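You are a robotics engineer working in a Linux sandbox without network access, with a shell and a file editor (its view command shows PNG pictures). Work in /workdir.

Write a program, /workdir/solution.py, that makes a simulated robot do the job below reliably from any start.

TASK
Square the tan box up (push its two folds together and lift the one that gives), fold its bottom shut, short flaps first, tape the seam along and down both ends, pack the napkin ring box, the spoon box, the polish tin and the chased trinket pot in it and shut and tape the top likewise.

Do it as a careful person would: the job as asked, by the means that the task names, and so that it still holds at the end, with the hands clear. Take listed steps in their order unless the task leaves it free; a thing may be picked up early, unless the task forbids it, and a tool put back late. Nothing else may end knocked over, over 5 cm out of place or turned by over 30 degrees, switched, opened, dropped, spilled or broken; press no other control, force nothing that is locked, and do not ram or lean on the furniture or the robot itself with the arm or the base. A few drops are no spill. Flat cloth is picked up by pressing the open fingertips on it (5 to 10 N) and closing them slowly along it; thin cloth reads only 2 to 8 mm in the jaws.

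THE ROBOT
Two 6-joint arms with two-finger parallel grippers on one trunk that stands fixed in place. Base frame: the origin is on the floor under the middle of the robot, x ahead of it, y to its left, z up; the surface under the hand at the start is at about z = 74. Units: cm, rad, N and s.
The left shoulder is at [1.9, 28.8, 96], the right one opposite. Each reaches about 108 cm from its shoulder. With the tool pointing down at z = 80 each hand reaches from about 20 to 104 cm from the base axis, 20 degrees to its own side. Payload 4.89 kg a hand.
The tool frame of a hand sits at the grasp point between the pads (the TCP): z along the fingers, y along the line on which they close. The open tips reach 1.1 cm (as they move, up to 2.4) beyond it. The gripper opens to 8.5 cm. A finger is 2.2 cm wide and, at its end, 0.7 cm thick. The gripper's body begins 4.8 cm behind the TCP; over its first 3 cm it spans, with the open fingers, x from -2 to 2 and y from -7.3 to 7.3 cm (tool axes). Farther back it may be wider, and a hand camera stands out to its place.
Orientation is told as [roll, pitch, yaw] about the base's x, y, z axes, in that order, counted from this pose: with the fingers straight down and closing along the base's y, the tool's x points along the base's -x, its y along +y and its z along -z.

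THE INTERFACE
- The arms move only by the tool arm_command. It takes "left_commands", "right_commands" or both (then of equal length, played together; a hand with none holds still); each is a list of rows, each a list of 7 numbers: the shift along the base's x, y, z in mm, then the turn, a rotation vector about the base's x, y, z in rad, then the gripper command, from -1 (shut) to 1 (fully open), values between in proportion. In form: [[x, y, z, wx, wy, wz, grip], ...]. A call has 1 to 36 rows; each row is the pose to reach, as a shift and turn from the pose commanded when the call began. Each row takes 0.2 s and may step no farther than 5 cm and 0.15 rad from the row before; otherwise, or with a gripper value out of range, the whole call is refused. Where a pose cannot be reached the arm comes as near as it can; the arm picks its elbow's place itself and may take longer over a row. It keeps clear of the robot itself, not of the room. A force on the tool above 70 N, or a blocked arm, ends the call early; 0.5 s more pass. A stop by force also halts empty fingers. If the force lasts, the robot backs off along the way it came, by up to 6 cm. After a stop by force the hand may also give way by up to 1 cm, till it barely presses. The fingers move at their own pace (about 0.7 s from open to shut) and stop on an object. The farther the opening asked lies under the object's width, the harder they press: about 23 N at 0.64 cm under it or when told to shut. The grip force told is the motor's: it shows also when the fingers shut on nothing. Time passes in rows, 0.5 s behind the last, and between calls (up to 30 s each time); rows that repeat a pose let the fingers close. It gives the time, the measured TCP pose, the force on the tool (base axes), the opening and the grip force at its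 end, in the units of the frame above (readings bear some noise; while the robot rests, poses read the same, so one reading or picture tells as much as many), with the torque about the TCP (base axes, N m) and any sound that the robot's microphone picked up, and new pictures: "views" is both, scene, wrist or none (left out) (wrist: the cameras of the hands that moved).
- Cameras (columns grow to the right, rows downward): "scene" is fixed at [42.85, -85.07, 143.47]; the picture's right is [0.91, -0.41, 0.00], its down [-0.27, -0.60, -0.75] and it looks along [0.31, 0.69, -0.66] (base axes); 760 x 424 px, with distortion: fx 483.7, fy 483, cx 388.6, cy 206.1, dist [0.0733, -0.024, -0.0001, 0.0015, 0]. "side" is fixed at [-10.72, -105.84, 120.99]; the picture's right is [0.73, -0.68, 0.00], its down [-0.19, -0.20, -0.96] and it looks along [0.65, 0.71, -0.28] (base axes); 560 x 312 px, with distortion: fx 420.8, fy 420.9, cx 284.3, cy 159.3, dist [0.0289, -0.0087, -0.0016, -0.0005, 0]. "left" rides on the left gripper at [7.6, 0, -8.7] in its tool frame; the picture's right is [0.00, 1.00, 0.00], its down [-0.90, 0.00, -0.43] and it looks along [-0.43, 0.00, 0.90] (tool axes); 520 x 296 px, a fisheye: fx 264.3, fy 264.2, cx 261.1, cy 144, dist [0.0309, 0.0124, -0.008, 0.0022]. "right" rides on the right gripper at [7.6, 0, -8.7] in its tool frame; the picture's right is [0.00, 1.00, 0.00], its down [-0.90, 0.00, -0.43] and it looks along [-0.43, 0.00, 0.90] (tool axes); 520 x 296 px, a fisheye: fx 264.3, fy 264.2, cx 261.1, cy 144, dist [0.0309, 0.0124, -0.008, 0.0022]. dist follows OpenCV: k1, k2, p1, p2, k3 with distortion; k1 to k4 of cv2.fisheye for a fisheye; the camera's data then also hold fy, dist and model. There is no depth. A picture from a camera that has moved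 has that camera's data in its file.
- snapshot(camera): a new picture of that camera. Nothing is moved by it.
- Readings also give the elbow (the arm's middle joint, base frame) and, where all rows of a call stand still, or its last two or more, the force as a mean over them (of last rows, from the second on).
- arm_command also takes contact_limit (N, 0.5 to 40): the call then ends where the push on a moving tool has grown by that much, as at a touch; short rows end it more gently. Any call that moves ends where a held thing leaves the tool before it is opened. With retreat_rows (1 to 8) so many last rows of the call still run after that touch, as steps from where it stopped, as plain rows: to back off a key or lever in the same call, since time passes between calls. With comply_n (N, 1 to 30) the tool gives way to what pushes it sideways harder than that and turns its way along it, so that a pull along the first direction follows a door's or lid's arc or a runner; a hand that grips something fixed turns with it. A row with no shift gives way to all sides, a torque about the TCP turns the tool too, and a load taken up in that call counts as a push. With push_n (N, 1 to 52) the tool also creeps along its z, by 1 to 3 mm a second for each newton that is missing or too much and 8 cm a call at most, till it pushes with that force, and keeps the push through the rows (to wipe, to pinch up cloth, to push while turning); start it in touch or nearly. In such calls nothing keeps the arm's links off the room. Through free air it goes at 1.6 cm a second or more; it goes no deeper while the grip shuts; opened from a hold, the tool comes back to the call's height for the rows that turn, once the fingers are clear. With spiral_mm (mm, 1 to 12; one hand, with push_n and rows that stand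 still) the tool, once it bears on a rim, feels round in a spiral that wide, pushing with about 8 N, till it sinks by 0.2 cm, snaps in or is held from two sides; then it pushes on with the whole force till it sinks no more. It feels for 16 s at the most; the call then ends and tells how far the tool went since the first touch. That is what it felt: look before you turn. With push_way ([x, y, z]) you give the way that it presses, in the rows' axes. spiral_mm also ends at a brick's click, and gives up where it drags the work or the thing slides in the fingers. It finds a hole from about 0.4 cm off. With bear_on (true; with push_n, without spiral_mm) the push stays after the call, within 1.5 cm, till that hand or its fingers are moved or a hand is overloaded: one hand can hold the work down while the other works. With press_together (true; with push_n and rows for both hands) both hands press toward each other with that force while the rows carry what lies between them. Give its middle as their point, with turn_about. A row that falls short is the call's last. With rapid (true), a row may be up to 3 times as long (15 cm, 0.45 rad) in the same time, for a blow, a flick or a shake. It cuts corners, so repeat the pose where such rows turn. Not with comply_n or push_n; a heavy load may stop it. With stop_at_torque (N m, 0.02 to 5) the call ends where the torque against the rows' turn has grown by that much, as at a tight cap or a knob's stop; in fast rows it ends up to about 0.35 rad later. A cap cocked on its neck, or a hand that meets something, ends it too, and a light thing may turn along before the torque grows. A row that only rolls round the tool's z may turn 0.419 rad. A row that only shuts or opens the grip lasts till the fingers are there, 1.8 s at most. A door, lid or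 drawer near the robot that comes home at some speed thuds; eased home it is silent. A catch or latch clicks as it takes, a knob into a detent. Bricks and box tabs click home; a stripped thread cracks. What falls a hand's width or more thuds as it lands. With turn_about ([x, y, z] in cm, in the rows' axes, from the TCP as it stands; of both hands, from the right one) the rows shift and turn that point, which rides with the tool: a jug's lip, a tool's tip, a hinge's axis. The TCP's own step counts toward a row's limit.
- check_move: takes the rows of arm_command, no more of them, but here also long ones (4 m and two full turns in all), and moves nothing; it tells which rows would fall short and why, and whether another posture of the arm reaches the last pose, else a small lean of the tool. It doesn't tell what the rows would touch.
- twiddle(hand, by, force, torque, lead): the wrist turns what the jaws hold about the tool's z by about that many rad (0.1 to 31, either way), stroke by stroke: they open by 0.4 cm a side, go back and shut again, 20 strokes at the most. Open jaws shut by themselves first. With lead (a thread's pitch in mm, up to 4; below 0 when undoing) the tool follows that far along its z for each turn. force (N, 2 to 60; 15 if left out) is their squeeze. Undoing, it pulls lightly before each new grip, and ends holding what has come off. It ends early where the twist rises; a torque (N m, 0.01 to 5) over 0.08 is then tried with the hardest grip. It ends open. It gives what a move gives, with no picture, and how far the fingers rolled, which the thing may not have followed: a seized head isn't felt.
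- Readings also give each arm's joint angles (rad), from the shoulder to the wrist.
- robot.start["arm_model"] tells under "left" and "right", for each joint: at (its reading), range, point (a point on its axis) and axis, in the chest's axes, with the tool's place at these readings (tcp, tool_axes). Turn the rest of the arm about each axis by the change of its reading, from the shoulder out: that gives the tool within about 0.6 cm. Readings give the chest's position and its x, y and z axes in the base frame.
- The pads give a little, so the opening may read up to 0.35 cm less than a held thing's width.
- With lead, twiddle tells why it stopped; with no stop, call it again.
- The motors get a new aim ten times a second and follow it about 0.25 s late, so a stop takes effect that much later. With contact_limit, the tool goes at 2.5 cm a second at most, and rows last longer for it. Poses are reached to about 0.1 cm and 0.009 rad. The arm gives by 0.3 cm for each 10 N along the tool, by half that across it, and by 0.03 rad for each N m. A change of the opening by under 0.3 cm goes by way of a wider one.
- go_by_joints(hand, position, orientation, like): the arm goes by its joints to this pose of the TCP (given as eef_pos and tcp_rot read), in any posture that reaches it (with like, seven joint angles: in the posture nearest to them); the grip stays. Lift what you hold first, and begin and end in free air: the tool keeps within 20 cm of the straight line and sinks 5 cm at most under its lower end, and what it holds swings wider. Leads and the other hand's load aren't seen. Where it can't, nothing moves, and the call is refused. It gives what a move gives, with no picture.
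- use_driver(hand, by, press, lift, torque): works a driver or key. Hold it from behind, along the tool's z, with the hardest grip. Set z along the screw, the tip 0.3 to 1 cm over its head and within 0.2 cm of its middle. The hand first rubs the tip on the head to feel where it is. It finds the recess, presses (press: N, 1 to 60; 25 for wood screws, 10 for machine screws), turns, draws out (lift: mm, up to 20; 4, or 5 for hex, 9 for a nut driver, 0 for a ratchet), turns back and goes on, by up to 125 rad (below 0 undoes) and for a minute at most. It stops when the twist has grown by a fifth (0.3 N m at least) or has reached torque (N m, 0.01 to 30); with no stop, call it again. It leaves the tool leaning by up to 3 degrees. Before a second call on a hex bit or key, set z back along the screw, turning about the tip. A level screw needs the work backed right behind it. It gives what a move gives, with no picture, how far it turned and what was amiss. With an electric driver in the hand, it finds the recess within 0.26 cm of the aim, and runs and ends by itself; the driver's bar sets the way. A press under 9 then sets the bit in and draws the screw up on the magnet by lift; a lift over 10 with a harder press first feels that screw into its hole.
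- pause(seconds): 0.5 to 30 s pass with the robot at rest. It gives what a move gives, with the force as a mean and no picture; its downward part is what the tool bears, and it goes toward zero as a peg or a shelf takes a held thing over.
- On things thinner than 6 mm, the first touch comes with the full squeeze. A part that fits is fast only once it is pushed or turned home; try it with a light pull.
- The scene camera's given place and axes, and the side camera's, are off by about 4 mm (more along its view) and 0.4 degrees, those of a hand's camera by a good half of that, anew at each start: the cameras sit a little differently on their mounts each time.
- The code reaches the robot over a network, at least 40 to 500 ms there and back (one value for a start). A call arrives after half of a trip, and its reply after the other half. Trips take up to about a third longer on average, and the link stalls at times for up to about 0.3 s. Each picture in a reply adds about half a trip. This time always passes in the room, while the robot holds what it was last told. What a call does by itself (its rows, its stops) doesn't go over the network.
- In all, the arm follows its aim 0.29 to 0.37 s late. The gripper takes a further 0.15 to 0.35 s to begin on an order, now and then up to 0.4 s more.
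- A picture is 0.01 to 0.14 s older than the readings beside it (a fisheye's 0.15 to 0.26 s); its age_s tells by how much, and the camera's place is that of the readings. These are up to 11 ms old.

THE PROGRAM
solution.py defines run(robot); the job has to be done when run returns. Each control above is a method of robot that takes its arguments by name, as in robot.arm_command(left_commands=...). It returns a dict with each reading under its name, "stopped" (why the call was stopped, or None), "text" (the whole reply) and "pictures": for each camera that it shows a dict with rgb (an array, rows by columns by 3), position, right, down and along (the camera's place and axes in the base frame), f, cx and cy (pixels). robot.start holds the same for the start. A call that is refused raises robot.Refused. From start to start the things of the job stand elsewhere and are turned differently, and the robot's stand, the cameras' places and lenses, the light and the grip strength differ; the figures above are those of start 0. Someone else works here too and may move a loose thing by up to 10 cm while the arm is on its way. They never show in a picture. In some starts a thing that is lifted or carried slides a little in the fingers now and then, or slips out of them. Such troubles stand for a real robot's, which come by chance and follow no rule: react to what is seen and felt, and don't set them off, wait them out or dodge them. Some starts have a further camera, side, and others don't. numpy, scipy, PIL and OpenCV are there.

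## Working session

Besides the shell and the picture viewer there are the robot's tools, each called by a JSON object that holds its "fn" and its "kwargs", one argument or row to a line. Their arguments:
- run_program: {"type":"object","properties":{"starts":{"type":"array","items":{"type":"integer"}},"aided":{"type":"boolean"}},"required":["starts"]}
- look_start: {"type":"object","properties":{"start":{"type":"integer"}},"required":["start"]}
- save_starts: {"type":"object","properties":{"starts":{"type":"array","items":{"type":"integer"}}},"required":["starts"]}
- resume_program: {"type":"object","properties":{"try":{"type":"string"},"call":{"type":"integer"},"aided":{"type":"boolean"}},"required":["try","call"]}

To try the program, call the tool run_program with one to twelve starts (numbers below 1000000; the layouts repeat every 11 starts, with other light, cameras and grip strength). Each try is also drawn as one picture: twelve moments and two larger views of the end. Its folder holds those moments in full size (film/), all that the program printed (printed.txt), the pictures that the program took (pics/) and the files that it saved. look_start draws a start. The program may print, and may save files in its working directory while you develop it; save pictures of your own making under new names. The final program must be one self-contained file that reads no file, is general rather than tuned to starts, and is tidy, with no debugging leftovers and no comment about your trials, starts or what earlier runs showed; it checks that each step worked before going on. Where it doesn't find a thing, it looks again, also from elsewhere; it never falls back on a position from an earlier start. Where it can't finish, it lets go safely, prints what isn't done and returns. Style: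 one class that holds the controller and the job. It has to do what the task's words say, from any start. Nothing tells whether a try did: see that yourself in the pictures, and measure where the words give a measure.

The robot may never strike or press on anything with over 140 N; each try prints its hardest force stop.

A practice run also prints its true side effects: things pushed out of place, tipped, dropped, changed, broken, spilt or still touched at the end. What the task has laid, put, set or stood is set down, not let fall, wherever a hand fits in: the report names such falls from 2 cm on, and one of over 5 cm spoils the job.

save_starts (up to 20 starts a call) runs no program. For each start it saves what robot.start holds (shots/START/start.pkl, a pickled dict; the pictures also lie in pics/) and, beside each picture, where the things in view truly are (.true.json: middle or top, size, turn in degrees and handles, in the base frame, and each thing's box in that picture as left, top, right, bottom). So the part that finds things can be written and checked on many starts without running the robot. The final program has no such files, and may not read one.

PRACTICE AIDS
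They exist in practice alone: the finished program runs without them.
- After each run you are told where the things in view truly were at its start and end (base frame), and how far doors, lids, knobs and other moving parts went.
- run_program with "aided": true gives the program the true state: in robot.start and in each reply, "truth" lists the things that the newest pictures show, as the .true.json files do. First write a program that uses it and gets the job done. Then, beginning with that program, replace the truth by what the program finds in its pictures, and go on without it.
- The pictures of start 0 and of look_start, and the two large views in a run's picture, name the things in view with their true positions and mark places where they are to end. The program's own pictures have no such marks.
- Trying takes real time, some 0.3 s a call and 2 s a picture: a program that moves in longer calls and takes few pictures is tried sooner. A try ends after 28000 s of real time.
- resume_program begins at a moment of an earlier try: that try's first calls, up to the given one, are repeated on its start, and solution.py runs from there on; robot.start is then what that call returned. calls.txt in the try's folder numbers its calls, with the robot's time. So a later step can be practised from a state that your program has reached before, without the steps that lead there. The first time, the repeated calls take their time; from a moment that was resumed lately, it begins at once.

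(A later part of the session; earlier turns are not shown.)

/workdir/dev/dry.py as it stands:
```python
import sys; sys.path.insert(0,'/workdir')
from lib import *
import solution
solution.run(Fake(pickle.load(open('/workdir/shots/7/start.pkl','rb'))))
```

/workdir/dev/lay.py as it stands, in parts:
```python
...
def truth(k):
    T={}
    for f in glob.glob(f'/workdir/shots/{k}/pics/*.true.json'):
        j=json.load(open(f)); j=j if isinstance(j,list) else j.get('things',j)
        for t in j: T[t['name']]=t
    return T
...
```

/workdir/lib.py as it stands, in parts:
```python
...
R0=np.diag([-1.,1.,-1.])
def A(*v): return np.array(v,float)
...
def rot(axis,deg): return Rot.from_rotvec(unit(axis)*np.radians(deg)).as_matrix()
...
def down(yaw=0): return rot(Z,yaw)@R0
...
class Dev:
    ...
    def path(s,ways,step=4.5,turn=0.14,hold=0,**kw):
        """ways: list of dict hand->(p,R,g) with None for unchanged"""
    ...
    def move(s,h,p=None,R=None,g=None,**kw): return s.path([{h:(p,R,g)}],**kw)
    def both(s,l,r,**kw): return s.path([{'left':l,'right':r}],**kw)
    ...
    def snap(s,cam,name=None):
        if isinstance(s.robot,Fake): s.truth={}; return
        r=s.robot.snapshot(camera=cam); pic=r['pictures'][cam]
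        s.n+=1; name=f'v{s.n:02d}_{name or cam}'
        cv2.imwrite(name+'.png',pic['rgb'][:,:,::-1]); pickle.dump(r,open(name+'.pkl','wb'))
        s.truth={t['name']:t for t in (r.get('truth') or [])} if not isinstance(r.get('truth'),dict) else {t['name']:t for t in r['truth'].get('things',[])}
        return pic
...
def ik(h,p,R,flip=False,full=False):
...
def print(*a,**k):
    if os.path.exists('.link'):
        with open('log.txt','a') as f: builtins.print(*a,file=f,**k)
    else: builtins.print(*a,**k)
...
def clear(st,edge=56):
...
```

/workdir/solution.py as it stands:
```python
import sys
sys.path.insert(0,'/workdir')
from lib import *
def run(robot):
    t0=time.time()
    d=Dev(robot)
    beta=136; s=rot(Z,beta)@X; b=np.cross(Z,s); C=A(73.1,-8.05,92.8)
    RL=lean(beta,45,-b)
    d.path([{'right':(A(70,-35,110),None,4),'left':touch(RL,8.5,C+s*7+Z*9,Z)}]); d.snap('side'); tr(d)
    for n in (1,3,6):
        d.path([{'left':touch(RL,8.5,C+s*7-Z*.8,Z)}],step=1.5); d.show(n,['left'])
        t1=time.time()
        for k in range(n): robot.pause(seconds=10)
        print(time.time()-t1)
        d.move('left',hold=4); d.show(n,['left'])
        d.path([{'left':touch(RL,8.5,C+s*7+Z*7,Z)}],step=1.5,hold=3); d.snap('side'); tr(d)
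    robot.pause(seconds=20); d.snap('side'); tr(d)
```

```bash
cd /workdir; for n in 017 018 019; do echo "=== $n"; tail -n +5 runs/${n}_start7/solution.py; done; cut -c1-220 runs/019_start7/log.txt | head -60
```

```text
=== 017
    t0=time.time()
    d=Dev(robot)
    if isinstance(robot,Fake): d.both((A(67,-3,100),rot(X,-20)@down(-90),0),(A(67,-17,100),rot(X,20)@down(90),0))
    def clamp(c,yaw,half,pitch=0):
        o={}
        for h,s in(('left',1),('right',-1)):
            P=rot(Z,yaw)@rot(Y,-(30 if s<0 else 0)); R=P@rot(X,-30*s)@down(-90*s)
            o[h]=(c+P@Y*s*half-R@A(-1.1,0,1.87),R,6)
        return o
    c=A(67,-10.3,87.1); c2=A(73,-8,87.1)
    d.path([clamp(c+Z*17,0,13),clamp(c+Z*8,0,14),clamp(c,0,13)])
    d.path([clamp(c,0,11.0)],step=.4,hold=2); d.show()
    d.path([clamp(c+Z*1.5,0,11)]+[clamp(c+(c2-c)*u+Z*1.5,45*u,11) for u in np.linspace(0,1,9)]+[clamp(c2,45,11),clamp(c2,45,13)],step=.7); d.show()
    d.path([clamp(c2+Z*20,45,15)]); d.snap('side'); tr(d)
    s=rot(Z,135)@X; b=np.cross(Z,s)
    def at(a,r,tilt=25):
        o={}
        for h,k in(('left',1),('right',-1)):
            R=rot(X,-30*k)@down(-90*k); t=np.radians(a); S=b*k
            dr=S*np.sin(t)+Z*np.cos(t); n=-S*np.cos(t)+Z*np.sin(t)
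            o[h]=touch(R,0,A(c2[0],c2[1],92.7)-S*7.7+r*dr+.2*n,n)
        return o
    w=at(-20,12)
    d.path([{h:(c2+Z*24+Y*k*15,rot(X,-25*k)@down(-90*k),0) for h,k in(('left',1),('right',-1))},w,at(-30,7)]); d.snap('side'); tr(d)
    prev=-30
    for a in (45,80,88,92,96,100,105,112):
        rr=lambda b:np.interp(b,[0,90,135],[5.5,4.7,4.5])
        d.path([at(t,rr(t)) for t in np.linspace(prev,a,2+abs(a-prev)//6)[1:]],hold=4); d.show(a); d.snap('side'); tr(d); prev=a
        if d.force('left')[2]>14: break
    d.path([at(t,5) for t in np.linspace(prev,20,10)[1:]],hold=5); d.snap('side'); tr(d)
    d.path([at(0,14)]); d.snap('left'); tr(d)
    print(time.time()-t0)
=== 018
    t0=time.time()
    d=Dev(robot); h='right'
    if isinstance(robot,Fake): d.both((A(78,-3,108),rot(X,-30)@down(-90),0),(A(67,-17,108),rot(X,30)@down(90),0))
    G0=rot(Z,10); H=A(70.0,-46.9,76.9); gp=A(4.3,0,0.4); GF=gripframe(44,True)
    p=H+G0@gp; R=G0@GF
    gp=A(4.2,0,.35); GF=gripframe(47.2,True)
    def inhand():
        d.snap(h); t=d.truth.get('blue tape gun')
        if t:
            pp,RR=d.meas(h); G=RR@GF.T
            print('   inhand handle',G.T@(A(*t['handles'][0])-pp)+gp,'centre',G.T@(A(*t['centre'])-pp)+gp,t['yaw'],t['tilt'])
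    beta=136; s=rot(Z,beta)@X; b=np.cross(Z,s); C=A(73.1,-8.05,92.8)
    RL=lean(beta,45,-b)
    d.path([{h:(p+Z*30,None,4),'left':touch(RL,7,C+s*7+Z*9,Z)},{h:(p+Z*12,R)},{h:(p+Z*3-X,)},{h:(p,),'step':1}],hold=2)
    d.move(h,g=0,hold=5)
    d.move(h,d.p[h]+Z*10,step=2); d.show('lifted',[h])
    def at(c,lam):
        G=gunframe(s,lam); return {h:(c+G@(gp-ROLLER),G@GF)}
    q=A(72,-45,106)
    c=C-s*12.55-Z*5.5
    d.path([{h:(q,)}]+[{h:(q,R@rot(Z,-a))} for a in (90,180)]+[at(c-s*4,0),at(c-s*1.5,0)],hold=3); d.show('above',[h]); inhand()
    d.path([{'left':touch(RL,7,C+s*7-Z*.8,Z)}],step=.8,hold=3); d.show('hold'); d.snap('side'); tr(d)
    d.path([at(c+s*1,0)],step=.3,contact_limit=2.5); d.show('touch'); print((d.p[h]-at(c,0)[h][0])@s)
    d.move(h,d.p[h]+s*1,step=.3,hold=6); d.show('press'); d.snap('side'); tr(d)
    for k in range(3):
        d.move(h,d.p[h]+Z*1.5,step=.3); d.show('roll',[h]); d.move(h,hold=5); d.show('rest'); 
    d.snap('side'); tr(d); d.snap('scene');d.snap('left')
    print([v for k,v in d.truth.items() if 'tape' in k]); inhand()
    print(time.time()-t0)
=== 019
    t0=time.time()
    d=Dev(robot); h='right'; d.g['left']=7
    gp=A(4.25,0,.4); GF=gripframe(44.3,True)
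    beta=136; s=rot(Z,beta)@X; b=np.cross(Z,s); C=A(73.0,-7.95,92.8)
    def at(c,lam):
        G=gunframe(s,lam); return {h:(c+G@(gp-ROLLER),G@GF)}
    def on(pt,ang,lam,F=7):
        n=np.cos(np.radians(ang))*Z+np.sin(np.radians(ang))*s
        lever=np.cross(gunframe(s,lam)@(ROLLER-gp),n)@b
        return at(pt+n*(1.2-F*(.03+.0003*lever**2)),lam)
    RL=lean(beta,45,-b)
    if isinstance(robot,Fake): d.both(touch(RL,7,C+s*7,Z),on(C-s*11.1-Z,-90,0)[h]); print('go')
    d.path([{'left':touch(RL,7,C+s*7-Z*.8,Z),**on(C-s*11.1-Z*.8,-90,0)}],hold=2); d.show('hold')
    d.path([on(C-s*11.1,a,0) for a in range(-90,1,15)],step=.4); d.show('corner'); d.snap('side'); tr(d)
    d.path([on(C-s*3,0,15)],step=.6); d.show('top'); d.snap('side'); tr(d); d.snap('scene')
    R2=lean(70,50,s); P2=C-b*5.8+s*0
    R2=lean(70,50,-s)
    d.path([{'left':touch(RL,7,C+s*7+Z*5,Z)}],step=1); d.snap('side'); tr(d)
    d.path([{'left':touch(R2,0,P2+Z*5+s*3,Z)},{'left':touch(R2,0,P2+Z*1,Z)},{'left':touch(R2,0,P2-Z*.8,Z),'step':.4}],hold=2); d.show('hold2')
    d.path([on(C+s*11.1,0,60)],step=.6); d.show('top'); d.snap('side'); tr(d); d.snap('scene')
    d.path([on(C+s*11.1,a,60+a/18) for a in range(0,91,15)],step=.4); d.show('corner')
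    d.path([on(C+s*11.1-Z*6,90,65)],step=.4); d.show('down'); d.snap('side'); tr(d); d.snap('scene')
    print(time.time()-t0)
    for lam in (55,47,40,33,26):
        d.path([on(C+s*11.1-Z*6,90,lam)],step=.5,hold=3); d.show(lam)
    d.snap('side'); tr(d); d.snap('scene')
    print([v for k,v in d.truth.items() if 'tape' in k])
[287.1] hold  []
    l [67.09 -2.35 94.61] err 0.70 0.9 F [-2.03, 0.72, 20.84] T [-0.03, 0.0, -0.09] gap 7.3 7.0
    r [ 83.29 -18.5  111.3 ] err 0.14 0.4 F [4.46, -4.29, -3.57] T [-0.84, -0.77, -0.11] gap 2.33 27.4
[289.7] corner  ['heard: rip']
    l [67.17 -2.45 94.62] err 0.72 1.1 F [2.0, -0.2, 19.4] T [-0.07, -0.07, -0.04] gap 7.3 5.1
    r [ 82.97 -18.12 113.25] err 0.28 2.1 F [0.1, 0.0, 0.5] T [0.11, 0.1, 0.02] gap 2.21 26.2
   TRUTH {'tan box': ([67.9, -13.3, 87.1], -43.0, 90), 'blue tape gun': ([84.6, -18.7, 108.0], 130.0, 90)} backB=90.3 backT=1.8 frontB=90.3 frontT=-0.7 leftB=90.1 leftW=89.5 rightB=90
[295.4] top  ['heard: rip, rip, rip']
    l [67.17 -2.45 94.62] err 0.72 1.1 F [0.3, -1.0, 21.1] T [-0.04, -0.11, -0.03] gap 7.3 5.1
    r [ 73.36  -9.11 113.56] err 0.40 1.5 F [0.9, -0.2, 4.1] T [-0.15, -0.05, -0.03] gap 2.21 26.3
   TRUTH {'tan box': ([67.9, -13.3, 87.1], -43.0, 90), 'blue tape gun': ([76.0, -10.6, 109.0], -43.0, 90)} backB=90.3 backT=1.8 frontB=90.3 frontT=-0.7 leftB=90.1 leftW=89.5 rightB=90.1
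STOP stopped in row 4 (left hand): the held thing left the tool; the commanded pose is now the 
   TRUTH {'tan box': ([67.9, -13.3, 87.1], -43.0, 90), 'blue tape gun': ([76.0, -10.6, 109.0], -44.0, 90)} backB=90.3 frontB=90.3 frontT=-0.6 leftB=90 leftW=89.5 rightB=90 rightW=89.5
[304.3] hold2  []
    l [77.77 -1.89 95.16] err 0.67 0.6 F [-3.72, 1.84, 16.52] T [-0.11, 0.13, -0.1] gap 0.0 17.0
    r [ 73.38  -9.08 113.59] err 0.42 1.9 F [0.21, 0.24, -4.06] T [0.1, 0.14, 0.02] gap 2.21 27.2
[315.7] top  ['heard: rip']
    l [77.79 -1.9  95.16] err 0.67 0.7 F [-2.8, 1.3, 15.3] T [-0.14, 0.09, -0.09] gap 0.0 17.4
    r [ 53.53   9.92 106.21] err 0.58 1.7 F [-3.2, 1.6, -0.8] T [0.06, 0.06, 0.0] gap 2.2 26.8
   TRUTH {'tan box': ([68.0, -13.3, 87.1], -43.0, 90), 'blue tape gun': ([57.8, 6.9, 105.1], -44.0, 90)} backB=90.3 backT=2.6 frontB=90.3 leftB=90 leftW=89.4 rightB=90 rightW=89.4
[319.9] corner  []
    l [77.8  -1.9  95.16] err 0.67 0.7 F [-2.4, 1.7, 16.5] T [-0.14, 0.14, -0.05] gap 0.0 16.6
    r [ 52.41  11.1  104.4 ] err 0.54 1.7 F [-0.7, 1.8, -3.8] T [0.19, 0.22, 0.04] gap 2.2 27.0
[323.8] down  ['heard: rip']
    l [77.81 -1.9  95.16] err 0.68 0.7 F [-2.5, 1.2, 16.3] T [-0.14, 0.1, -0.01] gap 0.0 16.8
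    r [52.4  11.06 98.2 ] err 0.39 1.9 F [-0.9, 0.7, -3.6] T [0.29, 0.35, 0.02] gap 2.2 26.6
   TRUTH {'tan box': ([68.0, -13.3, 87.1], -43.0, 90), 'blue tape gun': ([56.8, 7.9, 97.4], -44.0, 90)} backB=90.3 backT=2.6 frontB=90.3 leftB=90 leftW=89.4 rightB=90 rightW=89.4
62.16033577919006
[328.4] 55  []
    l [77.82 -1.9  95.16] err 0.68 0.8 F [-1.73, 1.16, 16.67] T [-0.16, 0.12, -0.02] gap 0.0 17.1
    r [ 54.19   9.47 100.92] err 0.40 2.2 F [-1.27, 0.92, -4.25] T [0.42, 0.46, -0.04] gap 2.2 26.8
[331.1] 47  []
    l [77.82 -1.91 95.16] err 0.68 0.8 F [-1.36, 0.85, 16.65] T [-0.18, 0.08, -0.04] gap 0.0 17.7
    r [ 55.72   8.06 102.73] err 0.42 1.9 F [-1.79, 1.45, -4.73] T [0.44, 0.47, -0.02] gap 2.2 26.4
[333.6] 40  ['heard: snap']
    l [77.82 -1.91 95.16] err 0.68 0.8 F [-1.11, 0.75, 16.32] T [-0.18, 0.08, -0.01] gap 0.0 17.0
    r [ 57.16   6.7  104.17] err 0.56 2.4 F [-2.65, 2.32, -4.67] T [0.56, 0.59, -0.08] gap 2.2 26.9
[336.2] 33  []
    l [77.84 -1.98 95.19] err 0.70 0.9 F [1.63, -1.83, 15.68] T [-0.2, -0.02, 0.04] gap 0.0 17.1
    r [ 58.46   5.26 105.54] err 0.97 2.7 F [-7.58, 7.04, 1.88] T [0.7, 0.83, 0.03] gap 2.24 26.6
[338.7] 26  []
    l [77.85 -1.99 95.19] err 0.70 0.9 F [2.91, -1.95, 15.24] T [-0.24, -0.05, 0.04] gap 0.0 16.7
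    r [ 60.05   3.75 106.64] err 1.27 3.1 F [-9.9, 8.7, 8.32] T [0.96, 0.78, 0.24] gap 2.36 27.2
   TRUTH {'tan box': ([68.2, -13.4, 87.1], -43.0, 90), 'blue tape gun': ([63.0, 2.0, 102.5], -43.0, 91)} backB=90.3 backT=2.5 frontB=90.2 leftB=90 leftW=89.5 rightB=90 rightW=89.5
[{'name': 'blue tape gun', 'centre': [63.0, 2.0, 102.5], 'size': [30.7, 12.5, 5.8], 'yaw': -43.0, 'tilt': 91, 'foot_top_z': [86.0, 119.1], 'handles': [[59.5, 5.3, 110.8]]}]
```

```bash
cd /workdir; tail -n +5 runs/006_start7/solution.py; for n in 006 007 008 009; do echo == $n; cat runs/${n}_start7/log.txt runs/${n}_start7/printed.txt 2>/dev/null | cut -c1-170 | sed "s/'blue tape gun.*}//; s/TRUTH {'tan box'://; s/ T \[.*//" | head -42; done
```

```text
    t0=time.time()
    d=Dev(robot)
    d.move('left',A(76.5,11,78),down(-90))
    d.both((A(76.5,10.2,75.95),),(A(76.5,-30.0,75.95),),step=.5); d.show()
    d.move('right',d.p['right']+A(0,3,0),step=.15,contact_limit=6); d.show()
    for k in range(7):
        d.move('right',d.p['right']+A(0,.35,0.1),step=.1,hold=3); d.show(); d.snap('side'); tr(d)
        if d.truth['tan box left wall']['now']>5 or d.last['stopped']: break
    print(time.time()-t0)
== 006
[36.8]   []
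    l [76.51 10.15 75.89] err 0.08 0.2 F [0.1, 0.9, 0.3]
    r [ 76.46 -29.98  76.03] err 0.09 0.1 F [-0.2, 0.0, 0.4]
STOP stopped in row 11 (right hand): the force on the tool changed by as much as was asked; the
[39.8]   []
    l [76.55 10.34 75.93] err 0.15 0.3 F [0.5, 1.3, 0.8]
    r [ 76.45 -28.81  75.97] err 0.00 0.0 F [0.8, -0.2, -1.0]
[42.1]   []
    l [76.54 10.5  75.91] err 0.31 0.5 F [0.17, 5.05, 0.06]
    r [ 76.45 -28.65  75.99] err 0.21 0.2 F [0.03, -5.58, 0.35]
    ([76.5, -1.6, 74.2], -90.0, 0),  leftW=2 rightW=2
[44.8]   []
    l [76.58 10.67 75.93] err 0.48 0.7 F [-0.65, 8.97, 0.2]
    r [ 76.44 -28.49  76.11] err 0.38 0.4 F [0.29, -9.2, -0.34]
    ([76.5, -1.4, 74.2], -90.0, 0),  leftW=2 rightW=2
[47.6]   []
    l [76.59 10.81 75.94] err 0.62 0.8 F [-0.36, 12.46, 0.19]
    r [ 76.53 -28.33  76.16] err 0.59 0.5 F [0.33, -12.78, -0.06]
    ([76.6, -1.3, 74.2], -90.0, 0),  leftW=2 rightW=2
[50.3]   []
    l [76.62 10.97 75.93] err 0.78 1.0 F [-0.39, 16.96, 0.7]
    r [ 76.47 -28.15  76.24] err 0.75 0.7 F [0.45, -17.67, -0.15]
    ([76.6, -1.1, 74.2], -90.0, 0)} leftW=2 rightW=2
[53.0]   []
    l [76.63 11.19 75.93] err 1.00 1.3 F [-0.25, 22.42, 1.29]
    r [ 76.54 -27.9   76.44] err 0.85 1.0 F [0.29, -22.97, -0.06]
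    ([76.6, -0.9, 74.3], -90.0, 1)} leftW=2 rightW=2
[55.8]   []
    l [76.68 11.37 75.92] err 1.18 1.5 F [-0.15, 27.26, 1.13]
    r [ 76.52 -27.72  76.62] err 1.01 1.2 F [-0.08, -28.3, 0.37]
    ([76.6, -0.7, 74.4], -90.0, 1)} leftW=2 rightW=2
[58.5]   []
    l [76.69 11.51 75.94] err 1.32 1.7 F [-0.24, 31.63, 1.44]
    r [ 76.57 -27.52  76.7 ] err 1.17 1.5 F [0.05, -33.27, 1.27]
    ([76.7, -0.5, 74.2], -90.0, 0)} leftW=4.7 rightW=4.7
53.63506507873535
== 007
[61.4] 15  []
    l [76.6  10.91 75.91] err 0.72 0.9 F [-0.09, 15.19, 0.66]
    r [ 76.53 -27.96  78.59] err 0.51 0.6 F [-0.19, -14.45, 0.91]
    ([76.6, -1.2, 74.2], -90.0, 0)} leftW=12 rightW=12
[65.4] 30  []
    l [76.59 10.89 75.89] err 0.70 0.8 F [-0.12, 14.22, 0.1]
    r [ 76.45 -26.97  81.97] err 0.55 0.5 F [-0.25, -13.7, 3.5]
    ([76.6, -1.3, 74.2], -90.0, 0)} leftW=25.8 rightW=25.8
[71.2] 60  []
    l [76.54 10.71 76.05] err 0.22 0.3 F [0.06, 1.9, -0.13]
    r [ 76.46 -21.3   87.37] err 0.16 0.2 F [-0.4, -3.2, 0.92]
    ([76.5, -1.8, 74.4], -90.0, 1)} leftW=62.8 rightW=62.8
[77.2] 90  []
    l [76.53 11.06 76.32] err 0.20 0.3 F [-0.08, 3.96, -1.26]
    r [ 76.55 -13.86  89.32] err 0.18 0.1 F [0.05, -4.03, 0.25]
    ([76.5, -1.8, 74.8], -90.0, 3)} leftW=94.5 rightW=94.5
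[80.3]   []
    l [76.53 10.99 76.29] err 0.12 0.4 F [-0.13, 1.16, -1.2]
    r [ 76.54 -16.91  89.43] err 0.17 0.2 F [0.09, -0.98, 0.31]
    ([76.5, -1.9, 74.9], -90.0, 1)} leftW=81.6 rightW=81.6
[85.2]   []
    l [76.53 10.99 76.32] err 0.14 0.4 F [-0.06, 0.2, 0.08]
    r [ 76.61 -23.82  87.32] err 0.19 0.2 F [0.0, -0.36, 0.23]
    ([76.6, -1.8, 74.2], -90.0, 0)} leftW=50 rightW=50
49.51494836807251
== 008
STOP stopped in row 5 (left hand): the force on the tool changed by as much as was asked; the c
[93.4]   []
    l [63.75  0.03 76.69] err 0.19 0.2 F [-0.9, 2.1, 5.0]
    r [ 76.58 -23.85  87.33] err 0.01 0.0 F [1.0, -0.9, 0.6]
[97.7] 110  []
    l [63.72  0.02 76.71] err 0.22 0.2 F [0.02, 0.99, 3.56]
    r [76.49 -8.72 90.65] err 1.21 0.6 F [-3.56, 3.22, 21.91]
    ([76.4, -0.2, 74.2], -89.0, 0)} leftW=104.1 rightW=104.1
[102.4] 55  []
    l [63.72  0.02 76.71] err 0.22 0.0 F [-1.05, 1.64, 4.67]
    r [ 76.5  -22.77  86.89] err 0.21 0.2 F [1.33, -2.21, 2.23]
    ([76.4, -0.2, 74.2], -89.0, 0)} leftW=45.9 rightW=45.9
STOP stopped in row 16 (right hand): the held thing left the tool; the commanded pose is now th
[106.7] 130  []
    l [63.74 -0.03 76.72] err 0.24 0.2 F [-1.1, 0.15, 4.89]
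    r [76.52 -4.79 87.44] err 0.00 0.0 F [-2.01, 6.0, 12.68]
    ([76.6, -0.5, 74.2], -89.0, 0)} leftW=126.5 rightW=126.5
[111.4] 60  []
    l [63.74 -0.03 76.73] err 0.25 0.2 F [0.29, 0.49, 0.48]
    r [ 76.52 -21.64  87.37] err 0.07 0.1 F [0.13, 0.07, -0.24]
    ([76.6, -0.4, 74.2], -89.0, 0)} leftW=68.9 rightW=68.9
[116.9] 150  []
    l [63.71 -0.06 76.72] err 0.26 0.3 F [-0.05, -0.17, -0.13]
    r [76.79 -1.06 84.68] err 1.32 0.4 F [-2.45, -9.56, 24.46]
    ([77.2, 2.8, 74.2], -88.0, 0)} leftW=135 rightW=135
STOP stopped in row 3 (right hand): the held thing left the tool; the commanded pose is now the
[118.7] 65  []
    l [63.72 -0.09 76.72] err 0.27 0.1 F [0.3, -0.3, 0.3]
    r [76.62 -2.09 84.89] err 0.00 0.0 F [1.1, -1.2, 0.3]
    ([77.2, 3.1, 74.2], -89.0, 0)} leftW=130.4 rightW=130.4
    ([77.2, 3.2, 74.2], -89.0, 0)} leftW=130.3 rightW=130.3
81.27765727043152
== 009
    ([77.1, 3.8, 74.2], -89.0, 0)} leftW=86.2 rightW=86.2
    ([77.1, 3.8, 74.2], -89.0, 0),  leftW=86.2 rightW=86.2
{'name': 'tan box right bottom flap', 'centre': [68.3, -8.0, 81.8], 'handles': [[65.3, -7.9, 79.4]], 'moves': 'turns', 'axis': [0.0, 0.07, -1.0], 'pivot': [72.1, -8.0, 81
[141.3] 60  []
    l [66.91 -4.6  81.91] err 0.21 1.3 F [-4.85, -2.61, 5.69]
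    ([79.3, 7.0, 74.2], -96.0, 0)} leftW=88.4 rightB=1.9 rightW=88.4
    ([79.2, 7.0, 74.2], -97.0, 0),  leftW=86.2 rightB=1.5 rightW=86.2
{'name': 'tan box right bottom flap', 'centre': [68.9, -3.4, 81.8], 'handles': [[66.0, -2.8, 79.4]], 'moves': 'turns', 'axis': [0.01, 0.07, -1.0], 'pivot': [72.7, -3.9, 8
STOP stopped in row 13 (left hand): the arm was blocked (forearm on something outside); the com
[151.4] 90  ['the left forearm leant on something, up to 75 N', 'hardest press of base, trunk or arm so far: 57 N', 'stops so far: 1']
    l [69.4   0.18 82.26] err 0.00 0.0 F [4.29, -0.86, 1.68]
    ([82.5, 10.9, 74.2], -101.0, 0)} leftW=88.8 rightB=1.6 rightW=88.8
    ([82.5, 10.9, 74.2], -101.0, 0),  leftW=86.2 rightB=1.5 rightW=86.2
{'name': 'tan box right bottom flap', 'centre': [71.5, 1.2, 81.8], 'handles': [[68.6, 2.0, 79.4]], 'moves': 'turns', 'axis': [0.01, 0.06, -1.0], 'pivot': [75.2, 0.4, 81.8
STOP stopped in row 11 (left hand): the arm was blocked (forearm on something outside); the com
[162.3] 120  ['the left forearm leant on something, up to 68 N', 'hardest press of base, trunk or arm so far: 66 N', 'stops so far: 2']
    l [69.3   4.05 81.96] err 0.00 0.0 F [-0.1, 0.0, -0.1]
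    ([84.5, 13.7, 74.2], -103.0, 0)} leftW=88.6 rightB=1.5 rightW=88.6
    ([84.5, 13.7, 74.2], -103.0, 0),  leftW=86.2 rightB=1.5 rightW=86.2
{'name': 'tan box right bottom flap', 'centre': [73.1, 4.5, 81.8], 'handles': [[70.2, 5.4, 79.4]], 'moves': 'turns', 'axis': [0.02, 0.06, -1.0], 'pivot': [76.8, 3.5, 81.8
STOP stopped in row 10 (left hand): the arm was blocked (forearm on something outside); the com
[172.5] 150  ['the left forearm leant on something, up to 87 N', 'hardest press of base, trunk or arm so far: 81 N', 'stops so far: 3']
    l [71.07  6.33 81.61] err 0.00 0.0 F [2.4, 0.3, 6.5]
    ([85.9, 15.7, 74.2], -106.0, 0)} leftB=0.6 leftW=87.8 rightB=1.6 rightW=87.8
    ([85.9, 15.8, 74.2], -106.0, 0),  leftB=0.6 leftW=86.2 rightB=1.4 rightW=86.2
69.89370775222778
```

```bash
cd /workdir; cat > solution.py <<'EOF'
import sys
sys.path.insert(0,'/workdir')
from lib import *
def run(robot):
    d=Dev(robot); T={}
    RS=rot(Y,-18)@R0
    eye=lambda *e:(A(*e)-RS@A(7.6,0,-8.7),RS,8.5)
    d.both(eye(42,12,125),eye(42,-42,125),hold=1)
    for h in('left','right'): d.snap(h,'survey_'+h); T.update(d.truth)
    if isinstance(robot,Fake):
        sys.path.insert(0,'/workdir/dev'); import lay; T=lay.truth(7)
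    for n in('napkin ring box','spoon box','polish tin','chased trinket pot'):
        if n not in T: continue
        t=T[n]; c=A(*t['centre']); best=None
        for yaw in ([t['yaw'],t['yaw']+180] if 'box' in n else [-20]):
            for tau in (range(-50,51,5) if 'box' in n else (22,30,40)):
              for rho in (0,-10,10):
                R=down(yaw)@rot(X,rho)@rot(Y,-tau); p=c-R[:,2]*11
                k=clear({'left':(p,R,8.5)})
                if 'llim' not in k or k['llim']<.1: continue
                sc=abs(tau)+2*abs(rho)+abs(ik('left',p,R)[6])
                if best is None or sc<best[0]: best=sc,p,R
        if best is None: print('no view',n); continue
        d.move('left',best[1],best[2],hold=1); d.snap('left',n.split()[0])
    t=T['blue tape gun']; G0=rot(Z,t['yaw']); p=A(*t['handles'][0])+G0@A(4.3,0,.4)
    d.both(eye(42,25,125),(p+Z*16,G0@rot(Y,-10)@R0),hold=1); d.snap('right','gun')
    c=A(*T['tan box back wall']['centre'])-rot(Z,T['tan box']['yaw'])@X*7.5
    d.move('right',c+A(-10,0,24),rot(Y,-8)@R0,hold=1); d.snap('right','carton')
EOF
python3 dev/dry.py
```

```text
(no output)
```

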